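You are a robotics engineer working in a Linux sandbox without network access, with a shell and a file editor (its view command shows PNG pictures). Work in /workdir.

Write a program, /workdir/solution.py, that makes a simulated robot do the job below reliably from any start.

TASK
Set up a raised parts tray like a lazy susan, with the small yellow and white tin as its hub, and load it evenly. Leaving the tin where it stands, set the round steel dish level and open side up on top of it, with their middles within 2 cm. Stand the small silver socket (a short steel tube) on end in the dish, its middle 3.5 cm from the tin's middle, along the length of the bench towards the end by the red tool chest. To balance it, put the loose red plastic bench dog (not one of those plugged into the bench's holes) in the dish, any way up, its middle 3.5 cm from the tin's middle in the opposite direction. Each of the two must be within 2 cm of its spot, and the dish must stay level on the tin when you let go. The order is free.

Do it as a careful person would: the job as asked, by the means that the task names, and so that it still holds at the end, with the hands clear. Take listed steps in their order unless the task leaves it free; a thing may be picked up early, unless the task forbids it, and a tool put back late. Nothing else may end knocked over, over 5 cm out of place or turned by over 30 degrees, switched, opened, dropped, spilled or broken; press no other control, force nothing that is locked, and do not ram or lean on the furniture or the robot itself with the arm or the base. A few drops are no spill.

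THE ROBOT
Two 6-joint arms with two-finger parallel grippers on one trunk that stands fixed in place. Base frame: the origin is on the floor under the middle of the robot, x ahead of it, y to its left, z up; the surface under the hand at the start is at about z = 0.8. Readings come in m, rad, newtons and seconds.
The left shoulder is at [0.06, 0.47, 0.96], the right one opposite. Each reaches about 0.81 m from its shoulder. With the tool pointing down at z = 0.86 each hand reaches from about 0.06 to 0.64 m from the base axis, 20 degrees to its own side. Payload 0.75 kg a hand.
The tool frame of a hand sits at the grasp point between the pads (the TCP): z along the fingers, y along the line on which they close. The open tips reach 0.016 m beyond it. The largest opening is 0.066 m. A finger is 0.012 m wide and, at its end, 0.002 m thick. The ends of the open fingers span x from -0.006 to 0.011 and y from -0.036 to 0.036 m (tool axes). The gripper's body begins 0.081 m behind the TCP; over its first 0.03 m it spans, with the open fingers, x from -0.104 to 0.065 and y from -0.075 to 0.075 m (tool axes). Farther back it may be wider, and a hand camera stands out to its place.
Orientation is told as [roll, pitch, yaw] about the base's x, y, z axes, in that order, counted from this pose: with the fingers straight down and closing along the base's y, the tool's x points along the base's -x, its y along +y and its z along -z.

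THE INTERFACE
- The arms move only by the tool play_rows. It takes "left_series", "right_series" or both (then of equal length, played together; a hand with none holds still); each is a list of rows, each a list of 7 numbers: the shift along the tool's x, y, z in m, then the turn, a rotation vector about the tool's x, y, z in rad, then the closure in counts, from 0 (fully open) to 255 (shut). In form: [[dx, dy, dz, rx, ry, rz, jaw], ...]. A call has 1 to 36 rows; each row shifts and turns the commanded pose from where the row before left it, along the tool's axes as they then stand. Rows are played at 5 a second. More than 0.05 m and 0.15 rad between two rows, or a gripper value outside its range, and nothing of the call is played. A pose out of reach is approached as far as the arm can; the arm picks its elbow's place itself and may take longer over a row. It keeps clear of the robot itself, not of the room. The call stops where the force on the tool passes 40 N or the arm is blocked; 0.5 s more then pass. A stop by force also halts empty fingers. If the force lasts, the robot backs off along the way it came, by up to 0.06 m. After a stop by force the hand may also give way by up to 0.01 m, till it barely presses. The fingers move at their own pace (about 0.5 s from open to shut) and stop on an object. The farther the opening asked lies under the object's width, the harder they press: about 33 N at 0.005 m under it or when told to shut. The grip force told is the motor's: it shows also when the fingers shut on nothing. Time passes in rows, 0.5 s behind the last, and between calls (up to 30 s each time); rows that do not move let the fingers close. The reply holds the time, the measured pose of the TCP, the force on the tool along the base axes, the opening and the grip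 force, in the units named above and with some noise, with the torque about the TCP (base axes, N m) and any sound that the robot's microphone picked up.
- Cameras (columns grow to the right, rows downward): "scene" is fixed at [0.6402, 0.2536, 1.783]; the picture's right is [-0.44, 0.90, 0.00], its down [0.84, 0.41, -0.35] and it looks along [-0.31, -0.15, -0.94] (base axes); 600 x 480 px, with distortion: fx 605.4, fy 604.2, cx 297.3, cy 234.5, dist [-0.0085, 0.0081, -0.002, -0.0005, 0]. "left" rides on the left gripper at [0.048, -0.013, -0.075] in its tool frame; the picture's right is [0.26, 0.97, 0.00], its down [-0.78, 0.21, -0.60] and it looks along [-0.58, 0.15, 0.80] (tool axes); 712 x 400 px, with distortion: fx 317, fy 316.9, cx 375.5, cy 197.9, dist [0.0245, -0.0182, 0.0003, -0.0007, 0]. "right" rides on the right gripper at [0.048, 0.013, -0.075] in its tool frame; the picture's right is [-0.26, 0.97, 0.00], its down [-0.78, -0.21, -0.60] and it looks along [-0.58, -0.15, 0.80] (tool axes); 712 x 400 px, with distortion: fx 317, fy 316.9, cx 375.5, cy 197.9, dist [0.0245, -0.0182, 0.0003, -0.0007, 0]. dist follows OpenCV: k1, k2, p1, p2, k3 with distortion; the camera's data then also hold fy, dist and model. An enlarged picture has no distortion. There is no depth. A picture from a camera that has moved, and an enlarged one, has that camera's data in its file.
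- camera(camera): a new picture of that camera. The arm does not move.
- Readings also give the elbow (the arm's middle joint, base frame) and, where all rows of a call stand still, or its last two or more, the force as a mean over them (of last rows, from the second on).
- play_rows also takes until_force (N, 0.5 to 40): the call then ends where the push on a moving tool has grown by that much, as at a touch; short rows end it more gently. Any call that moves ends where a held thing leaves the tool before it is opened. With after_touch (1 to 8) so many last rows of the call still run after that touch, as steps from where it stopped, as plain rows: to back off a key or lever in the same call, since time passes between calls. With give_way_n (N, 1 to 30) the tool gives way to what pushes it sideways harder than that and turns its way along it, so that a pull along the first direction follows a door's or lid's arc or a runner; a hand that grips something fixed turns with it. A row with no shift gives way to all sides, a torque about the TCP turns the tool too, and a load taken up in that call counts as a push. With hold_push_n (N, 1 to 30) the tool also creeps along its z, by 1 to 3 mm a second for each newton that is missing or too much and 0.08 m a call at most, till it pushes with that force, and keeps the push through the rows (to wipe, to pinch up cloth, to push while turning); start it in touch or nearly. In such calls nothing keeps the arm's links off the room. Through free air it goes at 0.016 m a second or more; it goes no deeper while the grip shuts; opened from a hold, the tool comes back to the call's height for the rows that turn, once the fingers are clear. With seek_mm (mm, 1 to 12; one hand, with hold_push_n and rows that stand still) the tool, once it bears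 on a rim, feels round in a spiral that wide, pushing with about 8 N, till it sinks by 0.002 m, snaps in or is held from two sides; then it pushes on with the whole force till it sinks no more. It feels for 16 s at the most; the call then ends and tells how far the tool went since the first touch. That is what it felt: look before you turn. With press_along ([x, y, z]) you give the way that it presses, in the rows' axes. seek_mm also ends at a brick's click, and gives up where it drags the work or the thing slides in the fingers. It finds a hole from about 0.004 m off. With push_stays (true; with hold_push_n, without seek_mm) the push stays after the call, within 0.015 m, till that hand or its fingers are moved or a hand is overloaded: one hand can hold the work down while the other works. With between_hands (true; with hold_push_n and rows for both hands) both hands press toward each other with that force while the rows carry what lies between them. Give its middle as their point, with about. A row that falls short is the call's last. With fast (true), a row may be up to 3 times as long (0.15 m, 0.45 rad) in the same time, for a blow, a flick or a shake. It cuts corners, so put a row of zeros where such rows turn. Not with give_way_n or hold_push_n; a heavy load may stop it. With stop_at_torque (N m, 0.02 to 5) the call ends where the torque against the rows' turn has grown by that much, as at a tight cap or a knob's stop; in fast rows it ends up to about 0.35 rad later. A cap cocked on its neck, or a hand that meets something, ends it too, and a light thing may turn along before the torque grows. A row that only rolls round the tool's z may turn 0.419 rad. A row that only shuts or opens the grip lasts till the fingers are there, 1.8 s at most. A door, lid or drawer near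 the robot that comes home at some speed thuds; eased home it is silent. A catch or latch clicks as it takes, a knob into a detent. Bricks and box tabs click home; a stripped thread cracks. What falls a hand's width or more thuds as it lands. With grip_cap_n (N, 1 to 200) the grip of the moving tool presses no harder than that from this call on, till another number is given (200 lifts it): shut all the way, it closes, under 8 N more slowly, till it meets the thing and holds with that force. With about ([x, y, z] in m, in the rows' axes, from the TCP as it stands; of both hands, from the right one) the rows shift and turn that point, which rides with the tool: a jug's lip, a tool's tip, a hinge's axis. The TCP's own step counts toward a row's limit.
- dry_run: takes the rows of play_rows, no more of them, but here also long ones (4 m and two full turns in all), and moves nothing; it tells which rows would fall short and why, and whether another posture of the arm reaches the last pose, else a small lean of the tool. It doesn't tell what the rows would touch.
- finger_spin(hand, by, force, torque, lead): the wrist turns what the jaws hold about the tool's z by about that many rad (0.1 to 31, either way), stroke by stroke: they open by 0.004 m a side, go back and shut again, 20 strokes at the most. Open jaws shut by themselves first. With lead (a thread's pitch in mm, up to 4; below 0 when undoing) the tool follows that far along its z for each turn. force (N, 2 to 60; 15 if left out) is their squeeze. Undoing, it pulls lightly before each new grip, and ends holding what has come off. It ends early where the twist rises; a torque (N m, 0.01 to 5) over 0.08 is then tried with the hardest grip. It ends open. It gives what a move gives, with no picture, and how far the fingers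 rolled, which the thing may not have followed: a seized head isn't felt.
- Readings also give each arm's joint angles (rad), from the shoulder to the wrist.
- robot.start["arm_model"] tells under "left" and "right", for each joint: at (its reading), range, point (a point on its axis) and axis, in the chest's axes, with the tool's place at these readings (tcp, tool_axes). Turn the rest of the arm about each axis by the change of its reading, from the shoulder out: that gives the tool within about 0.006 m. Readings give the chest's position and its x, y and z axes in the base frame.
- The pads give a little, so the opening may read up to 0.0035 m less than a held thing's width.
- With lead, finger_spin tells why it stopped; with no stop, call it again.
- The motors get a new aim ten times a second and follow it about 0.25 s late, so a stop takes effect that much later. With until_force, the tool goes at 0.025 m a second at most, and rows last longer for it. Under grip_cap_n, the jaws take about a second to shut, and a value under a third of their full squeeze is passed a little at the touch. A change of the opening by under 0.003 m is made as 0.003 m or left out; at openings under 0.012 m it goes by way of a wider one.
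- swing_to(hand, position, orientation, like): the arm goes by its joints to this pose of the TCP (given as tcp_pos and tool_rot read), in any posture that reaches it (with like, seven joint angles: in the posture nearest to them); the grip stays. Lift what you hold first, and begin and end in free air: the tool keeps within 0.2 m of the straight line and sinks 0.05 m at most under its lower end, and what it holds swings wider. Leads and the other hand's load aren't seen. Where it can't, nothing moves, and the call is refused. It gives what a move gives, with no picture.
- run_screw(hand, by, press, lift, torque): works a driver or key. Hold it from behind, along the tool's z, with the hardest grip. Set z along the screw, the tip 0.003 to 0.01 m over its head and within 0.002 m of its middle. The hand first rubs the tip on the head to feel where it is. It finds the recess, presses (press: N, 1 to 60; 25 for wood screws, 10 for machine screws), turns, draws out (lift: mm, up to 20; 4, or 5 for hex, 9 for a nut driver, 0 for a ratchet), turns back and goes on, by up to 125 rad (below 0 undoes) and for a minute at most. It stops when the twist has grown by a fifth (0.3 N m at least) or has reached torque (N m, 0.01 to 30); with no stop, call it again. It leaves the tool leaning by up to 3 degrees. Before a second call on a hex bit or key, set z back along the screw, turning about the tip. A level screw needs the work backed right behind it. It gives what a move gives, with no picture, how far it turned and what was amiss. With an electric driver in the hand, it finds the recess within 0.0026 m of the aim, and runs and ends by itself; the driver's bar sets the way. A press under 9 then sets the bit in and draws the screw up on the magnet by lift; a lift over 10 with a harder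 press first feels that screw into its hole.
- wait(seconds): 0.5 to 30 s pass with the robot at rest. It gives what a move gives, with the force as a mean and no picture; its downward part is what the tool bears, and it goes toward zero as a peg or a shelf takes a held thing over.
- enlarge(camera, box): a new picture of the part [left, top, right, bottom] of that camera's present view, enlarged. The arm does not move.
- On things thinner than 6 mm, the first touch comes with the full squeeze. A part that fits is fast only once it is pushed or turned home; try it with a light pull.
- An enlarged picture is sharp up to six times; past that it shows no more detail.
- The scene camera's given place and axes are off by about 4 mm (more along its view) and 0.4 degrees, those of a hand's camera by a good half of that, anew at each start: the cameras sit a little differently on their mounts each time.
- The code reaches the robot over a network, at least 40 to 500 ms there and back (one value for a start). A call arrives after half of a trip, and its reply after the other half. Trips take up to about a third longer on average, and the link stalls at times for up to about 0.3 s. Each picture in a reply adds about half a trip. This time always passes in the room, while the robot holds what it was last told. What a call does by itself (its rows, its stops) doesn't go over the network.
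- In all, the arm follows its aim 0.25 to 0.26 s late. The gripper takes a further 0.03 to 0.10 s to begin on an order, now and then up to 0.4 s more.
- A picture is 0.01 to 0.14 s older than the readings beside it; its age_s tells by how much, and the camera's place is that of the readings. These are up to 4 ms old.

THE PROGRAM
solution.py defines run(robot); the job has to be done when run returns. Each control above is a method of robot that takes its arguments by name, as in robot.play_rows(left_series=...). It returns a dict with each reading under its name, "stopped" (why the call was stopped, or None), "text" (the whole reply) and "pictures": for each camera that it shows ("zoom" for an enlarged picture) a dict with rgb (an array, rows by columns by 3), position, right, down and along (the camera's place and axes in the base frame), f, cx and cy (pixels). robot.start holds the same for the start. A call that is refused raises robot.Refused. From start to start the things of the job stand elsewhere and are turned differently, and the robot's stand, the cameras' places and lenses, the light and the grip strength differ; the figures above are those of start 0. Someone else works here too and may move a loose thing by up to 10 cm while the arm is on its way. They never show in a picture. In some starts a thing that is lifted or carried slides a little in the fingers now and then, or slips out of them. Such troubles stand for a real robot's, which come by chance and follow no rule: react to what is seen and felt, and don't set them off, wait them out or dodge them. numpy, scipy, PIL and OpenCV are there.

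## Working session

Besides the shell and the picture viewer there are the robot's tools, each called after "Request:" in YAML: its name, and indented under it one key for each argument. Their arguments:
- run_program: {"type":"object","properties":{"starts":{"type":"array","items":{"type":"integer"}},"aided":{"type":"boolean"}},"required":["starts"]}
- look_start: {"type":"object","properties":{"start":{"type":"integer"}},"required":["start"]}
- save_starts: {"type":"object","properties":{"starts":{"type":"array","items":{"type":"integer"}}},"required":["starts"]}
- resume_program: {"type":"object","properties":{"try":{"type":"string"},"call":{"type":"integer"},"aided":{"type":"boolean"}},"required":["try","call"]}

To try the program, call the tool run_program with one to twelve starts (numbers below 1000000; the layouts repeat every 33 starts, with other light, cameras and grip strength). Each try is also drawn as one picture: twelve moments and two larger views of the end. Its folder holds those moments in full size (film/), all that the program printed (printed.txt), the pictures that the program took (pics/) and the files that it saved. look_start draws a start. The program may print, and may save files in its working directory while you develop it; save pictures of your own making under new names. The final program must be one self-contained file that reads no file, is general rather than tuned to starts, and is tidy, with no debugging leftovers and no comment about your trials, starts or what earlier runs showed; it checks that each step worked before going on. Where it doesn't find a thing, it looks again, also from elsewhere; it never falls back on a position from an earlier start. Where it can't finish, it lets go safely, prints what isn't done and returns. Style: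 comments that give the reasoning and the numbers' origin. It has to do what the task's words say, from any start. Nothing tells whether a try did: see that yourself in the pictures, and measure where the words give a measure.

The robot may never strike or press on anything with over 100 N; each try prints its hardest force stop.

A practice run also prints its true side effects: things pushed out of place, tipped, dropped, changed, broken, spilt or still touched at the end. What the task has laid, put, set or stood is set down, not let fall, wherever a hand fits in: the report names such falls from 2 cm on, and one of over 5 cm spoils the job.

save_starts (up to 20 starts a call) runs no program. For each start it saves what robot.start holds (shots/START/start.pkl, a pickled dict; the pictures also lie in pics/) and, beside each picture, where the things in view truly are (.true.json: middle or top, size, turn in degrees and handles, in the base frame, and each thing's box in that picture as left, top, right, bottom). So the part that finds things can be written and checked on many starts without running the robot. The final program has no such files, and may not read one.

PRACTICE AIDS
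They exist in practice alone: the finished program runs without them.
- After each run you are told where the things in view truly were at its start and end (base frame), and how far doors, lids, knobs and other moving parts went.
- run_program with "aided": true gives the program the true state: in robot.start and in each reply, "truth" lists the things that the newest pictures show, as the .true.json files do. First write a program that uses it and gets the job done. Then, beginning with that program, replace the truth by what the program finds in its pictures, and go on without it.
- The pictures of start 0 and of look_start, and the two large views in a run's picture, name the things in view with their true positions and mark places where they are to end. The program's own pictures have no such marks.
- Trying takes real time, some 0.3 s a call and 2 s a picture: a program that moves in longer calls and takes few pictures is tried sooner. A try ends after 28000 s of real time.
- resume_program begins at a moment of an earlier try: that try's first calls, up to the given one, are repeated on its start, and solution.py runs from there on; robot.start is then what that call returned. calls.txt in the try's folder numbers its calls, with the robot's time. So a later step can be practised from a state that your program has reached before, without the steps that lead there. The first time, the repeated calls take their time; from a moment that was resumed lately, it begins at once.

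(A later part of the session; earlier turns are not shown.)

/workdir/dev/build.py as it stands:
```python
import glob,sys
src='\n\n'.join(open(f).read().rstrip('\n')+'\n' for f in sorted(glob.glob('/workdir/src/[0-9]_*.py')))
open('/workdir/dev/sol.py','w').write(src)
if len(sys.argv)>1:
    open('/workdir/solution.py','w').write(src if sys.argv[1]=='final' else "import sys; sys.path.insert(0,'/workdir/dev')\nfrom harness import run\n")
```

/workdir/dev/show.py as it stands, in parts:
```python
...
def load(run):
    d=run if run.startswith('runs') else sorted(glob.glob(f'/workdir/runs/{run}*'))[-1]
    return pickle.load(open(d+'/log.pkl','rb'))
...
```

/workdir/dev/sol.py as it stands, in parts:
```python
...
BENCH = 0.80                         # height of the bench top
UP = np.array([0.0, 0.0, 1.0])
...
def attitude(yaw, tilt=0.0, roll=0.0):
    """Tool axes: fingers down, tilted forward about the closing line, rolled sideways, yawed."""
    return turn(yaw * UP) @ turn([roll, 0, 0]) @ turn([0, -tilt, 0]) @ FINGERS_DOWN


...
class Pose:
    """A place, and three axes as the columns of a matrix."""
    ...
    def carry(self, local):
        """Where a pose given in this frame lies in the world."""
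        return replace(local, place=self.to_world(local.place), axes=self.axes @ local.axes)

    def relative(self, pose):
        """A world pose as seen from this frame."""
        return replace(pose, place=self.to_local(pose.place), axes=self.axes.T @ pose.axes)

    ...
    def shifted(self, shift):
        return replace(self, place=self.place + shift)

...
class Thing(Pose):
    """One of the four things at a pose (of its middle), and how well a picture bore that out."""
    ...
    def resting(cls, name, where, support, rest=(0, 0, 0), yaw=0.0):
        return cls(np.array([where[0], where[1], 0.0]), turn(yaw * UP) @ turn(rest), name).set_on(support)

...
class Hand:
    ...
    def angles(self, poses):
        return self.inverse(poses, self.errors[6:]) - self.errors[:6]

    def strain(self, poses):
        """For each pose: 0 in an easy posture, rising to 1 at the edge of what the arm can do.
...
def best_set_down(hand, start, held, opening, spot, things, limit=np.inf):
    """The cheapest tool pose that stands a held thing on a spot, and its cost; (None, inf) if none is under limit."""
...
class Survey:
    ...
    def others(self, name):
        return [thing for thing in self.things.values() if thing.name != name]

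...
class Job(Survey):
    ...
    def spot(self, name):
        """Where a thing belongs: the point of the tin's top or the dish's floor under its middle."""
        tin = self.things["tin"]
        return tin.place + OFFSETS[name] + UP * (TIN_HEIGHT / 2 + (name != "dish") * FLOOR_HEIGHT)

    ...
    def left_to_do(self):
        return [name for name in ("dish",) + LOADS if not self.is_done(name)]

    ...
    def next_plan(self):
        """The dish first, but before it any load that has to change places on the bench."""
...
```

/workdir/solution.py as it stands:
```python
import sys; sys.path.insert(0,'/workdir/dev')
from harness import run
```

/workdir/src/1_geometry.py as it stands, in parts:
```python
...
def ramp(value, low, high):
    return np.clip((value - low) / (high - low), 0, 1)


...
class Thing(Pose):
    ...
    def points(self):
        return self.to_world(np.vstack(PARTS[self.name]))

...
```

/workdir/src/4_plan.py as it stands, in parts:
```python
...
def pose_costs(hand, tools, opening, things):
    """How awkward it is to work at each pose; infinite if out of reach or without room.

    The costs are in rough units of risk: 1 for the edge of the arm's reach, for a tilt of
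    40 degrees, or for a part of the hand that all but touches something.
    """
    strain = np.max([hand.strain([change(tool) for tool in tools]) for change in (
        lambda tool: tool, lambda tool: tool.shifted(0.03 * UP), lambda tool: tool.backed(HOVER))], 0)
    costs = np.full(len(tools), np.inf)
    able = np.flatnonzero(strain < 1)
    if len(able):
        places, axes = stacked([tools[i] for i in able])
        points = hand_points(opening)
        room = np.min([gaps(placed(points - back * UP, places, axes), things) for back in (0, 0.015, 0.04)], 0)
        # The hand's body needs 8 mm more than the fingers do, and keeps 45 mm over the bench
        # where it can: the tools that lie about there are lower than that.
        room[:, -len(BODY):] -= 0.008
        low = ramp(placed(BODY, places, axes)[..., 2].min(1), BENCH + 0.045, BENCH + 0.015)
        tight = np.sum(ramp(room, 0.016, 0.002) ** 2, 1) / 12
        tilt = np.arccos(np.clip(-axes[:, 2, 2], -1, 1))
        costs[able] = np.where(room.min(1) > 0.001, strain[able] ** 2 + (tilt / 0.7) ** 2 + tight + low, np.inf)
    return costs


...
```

```bash
cd /workdir && cat > dev/t_plan.py <<'EOF'
import sys; sys.path.insert(0,'/workdir/dev')
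from sol import *
import pickle,json,time
np.set_printoptions(precision=2,suppress=True,linewidth=160)
N=dict(dish='steel parts dish',tin='small wax polish tin',socket='thirteen millimetre socket',dog='bench dog')
class Fake:
    def __init__(s,start): s.start=start
def desc(h,t): return f't{np.degrees(np.arccos(-t.axes[2,2])):2.0f} s{h.strain([t])[0]:.1f}'
def setup(i):
    s=pickle.load(open(f'shots/{i}/start.pkl','rb')); T={}
    for c in('left','right','scene'): T.update({t['name']:t for t in json.load(open(f'shots/{i}/pics/000_{c}.true.json'))['things']})
    job=Job(Fake(s)); job.things={k:Thing.resting(k,T[n]['centre'],BENCH,yaw=np.radians(T[n]['yaw'])) for k,n in N.items() if n in T}
    job.grain.known[int((.28-.15)/.0005):int((.535-.15)/.0005)]=True
    for h in job.hands:
        inward=-np.sign(h.shoulder[1]); h.joints=h.angles([Pose(h.shoulder+[0,.25*inward,.09],attitude(inward*np.pi/2))])[0]
    return job
def play(job):
    o='';t0=time.time()
    for _ in range(7):
        if not job.left_to_do(): break
        try: p=job.next_plan()
        except Setback as e: o+=f' | {e}'; break
        k=p.thing.name; held=p.grasp.tool.relative(p.thing)
        tool,_=best_set_down(p.hand,p.grasp.tool.shifted(.02*UP),held,p.grasp.opening,p.spot,job.others(k))
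        o+=f' | {k} {p.hand.side[0]} {p.cost:.1f} {desc(p.hand,p.grasp.tool)}>{desc(p.hand,tool)}'+(f' HALT {p.spot[:2]}' if p.spot[2]==BENCH else '')
        job.things[k]=tool.carry(held)
    return o+f' {time.time()-t0:.0f}s'
if __name__=='__main__':
    for i in map(int,sys.argv[1:]): print(f'{i:2d}',play(setup(i)),flush=True)
EOF
(python dev/t_plan.py 0 1 2 3 4 5 6 7 8 9 > /tmp/a.txt 2>&1 & python dev/t_plan.py 10 11 12 13 14 15 16 17 18 19 > /tmp/b.txt 2>&1; wait); cat /tmp/a.txt /tmp/b.txt
```

```text
 0  | dish l 1.0 t20 s0.0>t20 s0.0 | socket r 3.8 t30 s0.0>t30 s0.8 | dog r 1.6 t20 s0.0>t20 s0.3 5s
 1  | dog r 0.8 t 0 s0.0>t 0 s0.0 HALT [ 0.4  -0.14] | dish l 1.1 t20 s0.0>t20 s0.0 | socket l 2.6 t20 s0.3>t20 s0.0 | dog r 1.4 t20 s0.0>t20 s0.0 8s
 2  | dish l 1.1 t20 s0.0>t20 s0.0 | socket r 3.1 t15 s0.0>t15 s0.7 | dog r 1.1 t10 s0.0>t10 s0.0 4s
 3  | dog r 0.9 t10 s0.0>t10 s0.0 HALT [ 0.32 -0.16] | dish l 1.1 t20 s0.0>t20 s0.0 | socket r 3.2 t28 s0.0>t28 s0.5 | dog r 1.4 t20 s0.0>t20 s0.0 8s
 4  | dish l 1.1 t20 s0.0>t20 s0.0 | socket r 2.9 t28 s0.2>t28 s0.0 | dog r 1.2 t10 s0.0>t10 s0.1 5s
 5  | dish l 1.1 t20 s0.0>t20 s0.0 | socket r 1.8 t 0 s0.0>t 0 s0.0 | dog r 0.8 t 0 s0.0>t 0 s0.0 1s
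 6  | dish l 2.1 t25 s0.0>t25 s0.6 | socket r 2.3 t15 s0.0>t15 s0.0 | dog r 0.9 t10 s0.0>t10 s0.0 1s
 7  | socket r 1.9 t10 s0.0>t10 s0.0 HALT [ 0.32 -0.1 ] | dog r 1.0 t10 s0.1>t10 s0.0 HALT [ 0.4  -0.14] | dish l 1.0 t20 s0.0>t20 s0.0 | socket l 2.9 t20 s0.4>t20 s0.0 | dog r 1.4 t20 s0.0>t20 s0.1 12s
 8  | dish l 1.0 t20 s0.0>t20 s0.0 | socket r 2.3 t15 s0.0>t15 s0.3 | dog r 1.0 t10 s0.0>t10 s0.0 1s
 9  | socket r 1.9 t10 s0.0>t10 s0.0 HALT [ 0.32 -0.02] | dish l 1.1 t20 s0.0>t20 s0.0 | socket l 2.2 t 0 s0.3>t 0 s0.0 | dog r 2.4 t28 s0.5>t28 s0.3 4s
10  | dish l 1.1 t20 s0.0>t20 s0.0 | socket r 2.5 t15 s0.0>t15 s0.3 | dog r 0.9 t10 s0.0>t10 s0.0 4s
11  | dish l 1.0 t20 s0.0>t20 s0.0 | socket r 2.2 t10 s0.0>t10 s0.2 | dog r 0.8 t10 s0.0>t10 s0.0 1s
12  | dish r 1.1 t20 s0.0>t20 s-0.0 | socket r 1.8 t 0 s0.0>t 0 s0.0 | dog r 0.7 t 0 s0.0>t 0 s0.0 1s
13  | socket r 1.9 t10 s0.0>t10 s0.0 HALT [ 0.32 -0.08] | dish l 1.1 t20 s0.0>t20 s0.0 | socket l 2.6 t20 s0.0>t20 s0.0 | dog r 2.5 t30 s0.0>t30 s0.4 14s
14  | socket r 1.8 t 0 s0.0>t 0 s0.0 HALT [ 0.5  -0.18] | dish l 1.1 t20 s0.0>t20 s0.0 | socket r 2.9 t20 s0.0>t20 s0.5 | dog r 1.5 t20 s0.0>t20 s0.0 7s
15  | socket r 1.8 t 0 s0.0>t 0 s0.0 HALT [ 0.32 -0.26] | dish r 1.1 t20 s0.0>t20 s0.0 | socket r 2.0 t10 s0.0>t10 s0.0 | dog r 0.8 t 0 s0.0>t 0 s0.0 3s
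16  | dish l 1.0 t20 s0.0>t20 s0.0 | socket r 2.9 t28 s0.0>t28 s0.2 | dog r 1.2 t15 s0.0>t15 s0.3 6s
17  | dog r 0.7 t 0 s0.0>t 0 s0.0 HALT [ 0.36 -0.06] | dish r 1.1 t20 s0.1>t20 s0.0 | socket r 1.9 t 0 s0.0>t 0 s0.0 | dog r 0.7 t 0 s0.0>t 0 s0.0 3s
/workdir/dev/t_plan.py:8: RuntimeWarning: invalid value encountered in arccos
  def desc(h,t): return f't{np.degrees(np.arccos(-t.axes[2,2])):2.0f} s{h.strain([t])[0]:.1f}'
18  | dish l 1.1 t20 s0.0>t20 s0.0 | socket r 1.9 t 0 s0.0>t 0 s0.0 | dog r 0.8 t 0 s0.0>tnan s0.0 1s
19  | socket l 2.0 t10 s0.1>t10 s0.0 HALT [0.32 0.04] | dish l 1.0 t20 s0.0>t20 s0.0 | socket l 1.8 t 0 s0.0>t 0 s0.0 | dog l 1.5 t20 s0.3>t20 s0.0 3s
```

```bash
cd /workdir && python - <<'EOF'
def sub(path, old, new, count=1):
    s=open(path).read(); assert s.count(old)>=1, (path, old[:60]); open(path,'w').write(s.replace(old,new,count))
sub('src/4_plan.py','''        tight = np.sum(ramp(room, 0.016, 0.002) ** 2, 1) / 12
''','''        tight = np.sum(ramp(room[:, points[:, 2] <= 0], 0.016, 0.002) ** 2, 1) / 12      # the tips are meant to be near
''')
sub('dev/t_plan.py','np.arccos(-t.axes[2,2])','np.arccos(min(1,-t.axes[2,2]))')
EOF
python dev/build.py stub; (python dev/t_plan.py 0 1 2 3 4 5 6 7 8 9 > /tmp/a.txt 2>&1 & python dev/t_plan.py 10 11 12 13 14 15 16 17 18 19 > /tmp/b.txt 2>&1; wait); cat /tmp/a.txt /tmp/b.txt
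```

```text
 0  | dish l 0.9 t20 s0.0>t20 s0.0 | socket r 2.6 t30 s0.0>t30 s0.8 | dog r 1.5 t20 s0.0>t20 s0.3 3s
 1  | dog r 0.8 t 0 s0.0>t 0 s0.0 HALT [ 0.4  -0.14] | dish l 0.9 t20 s0.0>t20 s0.0 | socket l 1.3 t20 s0.3>t20 s0.0 | dog r 1.3 t20 s0.0>t20 s0.0 3s
 2  | dish l 0.9 t20 s0.0>t20 s0.0 | socket r 1.7 t15 s0.0>t15 s0.8 | dog r 1.0 t10 s0.0>t10 s0.0 1s
 3  | dog r 0.8 t10 s0.0>t10 s0.0 HALT [ 0.32 -0.16] | dish l 0.9 t20 s0.0>t20 s0.0 | socket r 1.9 t28 s0.0>t28 s0.5 | dog r 1.3 t20 s0.0>t20 s0.0 2s
 4  | dish l 0.9 t20 s0.0>t20 s0.0 | socket r 1.6 t28 s0.2>t28 s0.0 | dog r 1.1 t10 s0.0>t10 s0.1 1s
 5  | dish l 0.9 t20 s0.0>t20 s0.0 | socket r 0.5 t 0 s0.0>t 0 s0.0 | dog r 0.7 t 0 s0.0>t 0 s0.0 1s
 6  | dish l 1.9 t25 s0.0>t25 s0.6 | socket r 1.0 t15 s0.0>t15 s0.0 | dog r 0.8 t10 s0.0>t10 s0.0 1s
 7  | socket r 0.6 t10 s0.0>t10 s0.0 HALT [ 0.32 -0.1 ] | dog r 0.9 t10 s0.1>t10 s0.0 HALT [ 0.4  -0.14] | dish l 0.9 t20 s0.0>t20 s0.0 | socket l 1.6 t20 s0.4>t20 s0.0 | dog r 1.3 t20 s0.0>t20 s0.1 3s
 8  | dish l 0.9 t20 s0.0>t20 s0.0 | socket r 0.9 t15 s0.0>t15 s0.3 | dog r 0.9 t10 s0.0>t10 s0.0 1s
 9  | socket r 0.6 t10 s0.0>t10 s0.0 HALT [ 0.32 -0.02] | dish l 0.9 t20 s0.0>t20 s0.0 | socket l 0.9 t 0 s0.3>t 0 s0.0 | dog r 2.3 t28 s0.5>t28 s0.3 3s
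10  | dish l 0.9 t20 s0.0>t20 s0.0 | socket r 1.2 t15 s0.0>t15 s0.3 | dog r 0.8 t10 s0.0>t10 s0.0 1s
11  | dish l 0.9 t20 s0.0>t20 s0.0 | socket r 0.9 t10 s0.0>t10 s0.2 | dog r 0.7 t10 s0.0>t10 s0.0 1s
12  | dish r 0.9 t20 s0.0>t20 s-0.0 | socket r 0.5 t 0 s0.0>t 0 s0.0 | dog r 0.6 t 0 s0.0>t 0 s0.0 1s
13  | socket r 0.6 t10 s0.0>t10 s0.0 HALT [ 0.32 -0.08] | dish l 0.9 t20 s0.0>t20 s0.0 | socket l 1.3 t20 s0.0>t20 s0.0 | dog r 2.3 t30 s0.0>t30 s0.4 3s
14  | socket r 0.5 t 0 s0.0>t 0 s0.0 HALT [ 0.32 -0.12] | dish l 0.9 t20 s0.0>t20 s0.0 | socket r 1.7 t20 s0.0>t20 s0.5 | dog r 1.4 t20 s0.0>t20 s0.0 2s
15  | socket r 0.5 t 0 s0.0>t 0 s0.0 HALT [ 0.32 -0.26] | dish r 0.9 t20 s0.0>t20 s0.0 | socket r 0.7 t10 s0.0>t10 s0.0 | dog r 0.7 t 0 s0.0>t 0 s0.0 2s
16  | dish l 0.9 t20 s0.0>t20 s0.0 | socket r 1.7 t28 s0.0>t28 s0.1 | dog r 1.1 t15 s0.0>t15 s0.3 1s
17  | dog r 0.6 t 0 s0.0>t 0 s0.0 HALT [ 0.36 -0.06] | dish r 0.9 t20 s0.1>t20 s0.0 | socket r 0.5 t 0 s0.0>t 0 s0.0 | dog r 0.6 t 0 s0.0>t 0 s0.0 1s
18  | dish l 0.9 t20 s0.0>t20 s0.0 | socket r 0.6 t 0 s0.0>t 0 s0.0 | dog r 0.7 t 0 s0.0>t 0 s0.0 1s
19  | socket l 0.7 t10 s0.1>t10 s0.0 HALT [0.32 0.04] | dish l 0.9 t20 s0.0>t20 s0.0 | socket l 0.5 t 0 s0.0>t 0 s0.0 | dog l 1.4 t20 s0.3>t20 s0.0 2s
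```

Request:
run_program:
  starts: [0,1,3,5,7,17]
  aided: true

```text
start 0: the program ran to its end; ended at 317 s after 160 calls; force stops 0; side effects: none; picture: runs/011_start0/film.png
truly, at the start (base frame, m): steel parts dish middle [0.469, 0.394, 0.821], turned -66.0 degrees; small wax polish tin middle [0.395, 0.075, 0.836], turned -90.0 degrees; thirteen millimetre socket middle [0.515, -0.101, 0.814], turned -36.0 degrees; bench dog middle [0.497, -0.186, 0.82], turned -156.0 degrees; left vice crank middle [0.353, -0.051, 0.739], turned to 0.0 degrees (shut -144.0, open 4680.0); marker pen middle [0.6, 0.216, 0.809], turned 5.0 degrees; marker cap middle [0.605, 0.165, 0.81], turned 5.0 degrees; sanding block middle [0.625, 0.355, 0.815], turned -82.0 degrees
truly, at the end (base frame, m): steel parts dish middle [0.398, 0.075, 0.893], turned -101.0 degrees; small wax polish tin middle [0.395, 0.075, 0.836], turned -90.0 degrees; thirteen millimetre socket middle [0.398, 0.11, 0.9], turned -45.0 degrees; bench dog middle [0.396, 0.038, 0.906], turned -120.0 degrees
truly, parts that move: left vice crank turns from -144 (shut) to 4680 (open) degrees: 0 at the start, 0 to 0 on the way, 0 at the end; vice jaw slides from -2 (shut) to 65 (open) mm: 0 at the start, 0 to 0 on the way, 0 at the end; right vice crank turns from -144 (shut) to 4680 (open) degrees: 0 at the start, 0 to 0 on the way, 0 at the end
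The dish is on the tin, with the socket and the dog at their spots.
sim 317s real 418s cpu 53s pics 66

start 1: the program ran to its end; ended at 2228 s after 1222 calls; force stops 0; side effects: marker was pushed out of place; tester tin was pushed out of place; picture: runs/011_start1/film.png
truly, at the start (base frame, m): steel parts dish middle [0.379, 0.393, 0.821], turned 94.0 degrees; small wax polish tin middle [0.339, 0.086, 0.836], turned -90.0 degrees; thirteen millimetre socket middle [0.522, 0.047, 0.814], turned 140.0 degrees; bench dog middle [0.361, -0.023, 0.82], turned 149.0 degrees; left vice crank middle [0.353, -0.051, 0.739], turned to 0.0 degrees (shut -144.0, open 4680.0); marker pen middle [0.6, 0.216, 0.809], turned 5.0 degrees; marker cap middle [0.605, 0.165, 0.81], turned 5.0 degrees; sanding block middle [0.625, 0.355, 0.815], turned -82.0 degrees
truly, at the end (base frame, m): steel parts dish middle [0.365, -0.035, 0.893], turned 87.0 degrees; small wax polish tin middle [0.365, -0.032, 0.836], turned -101.0 degrees; thirteen millimetre socket middle [0.367, -0.002, 0.9], turned 131.0 degrees; bench dog middle [0.367, -0.075, 0.906], turned 105.0 degrees; left vice crank middle [0.353, -0.051, 0.739], turned to 0.0 degrees (shut -144.0, open 4680.0)
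truly, parts that move: left vice crank turns from -144 (shut) to 4680 (open) degrees: 0 at the start, 0 to 0 on the way, 0 at the end; vice jaw slides from -2 (shut) to 65 (open) mm: 0 at the start, 0 to 0 on the way, 0 at the end; right vice crank turns from -144 (shut) to 4680 (open) degrees: 0 at the start, 0 to 0 on the way, 0 at the end
Setback: the left arm was stopped: stopped in row 6 (left hand): the held thing left the tool; the commanded pose is now the measured one.
Setback: the dog is not where it was.
Setback: the dog is not where it was.
Not done: the dog.
sim 2228s real 3061s cpu 404s pics 545

start 3: the program ran to its end; ended at 1740 s after 947 calls; force stops 0; side effects: tester tin was pushed out of place; marker was pushed out of place; picture: runs/011_start3/film.png
truly, at the start (base frame, m): steel parts dish middle [0.37, 0.351, 0.821], turned 87.0 degrees; small wax polish tin middle [0.338, 0.083, 0.836], turned -90.0 degrees; thirteen millimetre socket middle [0.52, -0.081, 0.814], turned -7.0 degrees; bench dog middle [0.337, 0.004, 0.82], turned -66.0 degrees; left vice crank middle [0.353, -0.001, 0.739], turned to 0.0 degrees (shut -144.0, open 4680.0); marker pen middle [0.6, 0.266, 0.809], turned 5.0 degrees; marker cap middle [0.605, 0.215, 0.81], turned 5.0 degrees; sanding block middle [0.625, 0.405, 0.815], turned -82.0 degrees
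truly, at the end (base frame, m): steel parts dish middle [0.359, 0.019, 0.893], turned -31.0 degrees; small wax polish tin middle [0.36, 0.02, 0.836], turned -100.0 degrees; thirteen millimetre socket middle [0.36, 0.066, 0.9], turned 150.0 degrees; bench dog middle [0.36, -0.003, 0.906], turned -104.0 degrees; marker pen middle [0.419, 0.16, 0.809], turned -19.0 degrees; marker cap middle [0.403, 0.111, 0.81], turned -19.0 degrees; left vice crank middle [0.353, -0.001, 0.739], turned to 0.0 degrees (shut -144.0, open 4680.0); sanding block middle [0.623, 0.407, 0.815], turned -83.0 degrees
truly, parts that move: left vice crank turns from -144 (shut) to 4680 (open) degrees: 0 at the start, 0 to 0 on the way, 0 at the end; vice jaw slides from -2 (shut) to 65 (open) mm: 0 at the start, 0 to 0 on the way, 0 at the end; right vice crank turns from -144 (shut) to 4680 (open) degrees: 0 at the start, 0 to 0 on the way, 0 at the end
Setback: the right arm was stopped: stopped in row 9 (right hand): the held thing left the tool; the commanded pose is now the measured one.
Setback: the dog is not where it was.
Setback: the dog is not where it was.
Setback: the right hand cannot take the dog.
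Setback: the dog is not where it was.
Setback: the left hand cannot take the socket.
Setback: the dog is not where it was.
Setback: no hand can get at the socket.
Setback: the dog is not where it was.
Not done: the socket and the dog.
sim 1740s real 2237s cpu 363s pics 432

start 5: the program ran to its end; ended at 866 s after 476 calls; force stops 0; side effects: none; picture: runs/011_start5/film.png
truly, at the start (base frame, m): steel parts dish middle [0.443, 0.061, 0.821], turned -129.0 degrees; small wax polish tin middle [0.354, -0.108, 0.836], turned -90.0 degrees; thirteen millimetre socket middle [0.515, -0.279, 0.814], turned 73.0 degrees; bench dog middle [0.336, -0.379, 0.82], turned -77.0 degrees; left vice crank middle [0.353, 0.049, 0.739], turned to 0.0 degrees (shut -144.0, open 4680.0); right vice crank middle [0.353, -0.582, 0.739], turned to 0.0 degrees (shut -144.0, open 4680.0); vice jaw middle [0.676, -0.267, 0.789], slid to 0.0 (shut -0.002, open 0.065)
truly, at the end (base frame, m): steel parts dish middle [0.356, -0.106, 0.893], turned -135.0 degrees; small wax polish tin middle [0.354, -0.107, 0.836], turned -90.0 degrees; thirteen millimetre socket middle [0.353, -0.073, 0.9], turned 84.0 degrees; bench dog middle [0.353, -0.137, 0.903], turned 71.0 degrees
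truly, parts that move: left vice crank turns from -144 (shut) to 4680 (open) degrees: 0 at the start, 0 to 0 on the way, 0 at the end; right vice crank turns from -144 (shut) to 4680 (open) degrees: 0 at the start, 0 to 0 on the way, 0 at the end; vice jaw slides from -2 (shut) to 65 (open) mm: 0 at the start, 0 to 0 on the way, 0 at the end
Setback: the socket is not where it was.
/workdir/dev/harness.py:77: RuntimeWarning: invalid value encountered in arccos
  if p: say(f'PLAN {p.thing.name} {p.hand.side} cost {p.cost:.2f} spot {mm(p.spot)} tilt {np.degrees(np.arccos(-p.grasp.tool.axes[2,2])):.0f} width {p.grasp.width}')
Setback: the dog is not where it was.
The dish is on the tin, with the socket and the dog at their spots.
sim 866s real 1047s cpu 156s pics 201

start 7: the program ran to its end; ended at 1817 s after 963 calls; force stops 0; side effects: none; picture: runs/011_start7/film.png
truly, at the start (base frame, m): steel parts dish middle [0.512, 0.274, 0.821], turned -44.0 degrees; small wax polish tin middle [0.422, 0.029, 0.836], turned -90.0 degrees; thirteen millimetre socket middle [0.555, -0.232, 0.814], turned 11.0 degrees; bench dog middle [0.447, -0.066, 0.82], turned -69.0 degrees; left vice crank middle [0.403, -0.001, 0.739], turned to 0.0 degrees (shut -144.0, open 4680.0); marker pen middle [0.65, 0.266, 0.809], turned 5.0 degrees; marker cap middle [0.655, 0.215, 0.81], turned 5.0 degrees; sanding block middle [0.675, 0.405, 0.815], turned -82.0 degrees
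truly, at the end (base frame, m): steel parts dish middle [0.425, 0.026, 0.893], turned -90.0 degrees; small wax polish tin middle [0.422, 0.028, 0.836], turned -90.0 degrees; thirteen millimetre socket middle [0.425, 0.063, 0.9], turned 30.0 degrees; bench dog middle [0.423, -0.011, 0.906], turned -120.0 degrees
truly, parts that move: left vice crank turns from -144 (shut) to 4680 (open) degrees: 0 at the start, 0 to 0 on the way, 0 at the end; vice jaw slides from -2 (shut) to 65 (open) mm: 0 at the start, 0 to 0 on the way, 0 at the end; right vice crank turns from -144 (shut) to 4680 (open) degrees: 0 at the start, 0 to 0 on the way, 0 at the end
Setback: the fingers have not closed on the socket.
Setback: the fingers have not closed on the socket.
Setback: no hand can get at the socket.
Setback: no hand can get at the socket.
Setback: the fingers have not closed on the socket.
Setback: the fingers have not closed on the socket.
Setback: the socket is not where it was.
Setback: no hand can get at the socket.
Setback: no hand can get at the socket.
Setback: no hand can get at the socket.
Setback: no hand can get at the socket.
Setback: no hand can get at the socket.
Setback: no hand can get at the socket.
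Setback: no hand can get at the socket.
Setback: no hand can get at the socket.
Not done: the socket.
sim 1808s real 2177s cpu 390s pics 502

start 17: the program ran to its end; ended at 1784 s after 793 calls; force stops 0; side effects: none; picture: runs/011_start17/film.png
truly, at the start (base frame, m): steel parts dish middle [0.449, 0.089, 0.821], turned 131.0 degrees; small wax polish tin middle [0.366, -0.22, 0.836], turned -90.0 degrees; thirteen millimetre socket middle [0.498, -0.316, 0.814], turned -151.0 degrees; bench dog middle [0.371, -0.329, 0.82], turned 69.0 degrees; left vice crank middle [0.353, -0.001, 0.739], turned to 0.0 degrees (shut -144.0, open 4680.0); right vice crank middle [0.353, -0.632, 0.739], turned to 0.0 degrees (shut -144.0, open 4680.0); vice jaw middle [0.676, -0.317, 0.789], slid to 0.0 (shut -0.002, open 0.065); marker cap middle [0.605, 0.215, 0.81], turned 5.0 degrees
truly, at the end (base frame, m): steel parts dish middle [0.37, -0.217, 0.893], turned 120.0 degrees; small wax polish tin middle [0.367, -0.219, 0.836], turned -91.0 degrees; thirteen millimetre socket middle [0.367, -0.184, 0.9], turned -62.0 degrees; bench dog middle [0.367, -0.257, 0.906], turned 90.0 degrees
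truly, parts that move: left vice crank turns from -144 (shut) to 4680 (open) degrees: 0 at the start, 0 to 0 on the way, 0 at the end; right vice crank turns from -144 (shut) to 4680 (open) degrees: 0 at the start, 0 to 0 on the way, 0 at the end; vice jaw slides from -2 (shut) to 65 (open) mm: 0 at the start, 0 to 0 on the way, 0 at the end
Setback: the dog is not where it was.
Setback: the dog is not where it was.
Setback: the right hand's picture does not match the bench.
Setback: the right hand's picture does not match the bench.
Setback: the dog is not where it was.
Setback: the dog is not where it was.
Setback: the dog is not where it was.
Setback: the dog is not where it was.
Setback: the dog is not where it was.
Setback: no hand can get at the dog.
Setback: the dog is not where it was.
Setback: no hand can get at the dog.
Setback: the dog is not where it was.
Setback: the dog is not where it was.
Setback: the dog is not where it was.
Setback: no hand can get at the dog.
Not done: the dog.
sim 1784s real 1981s cpu 332s pics 372
```

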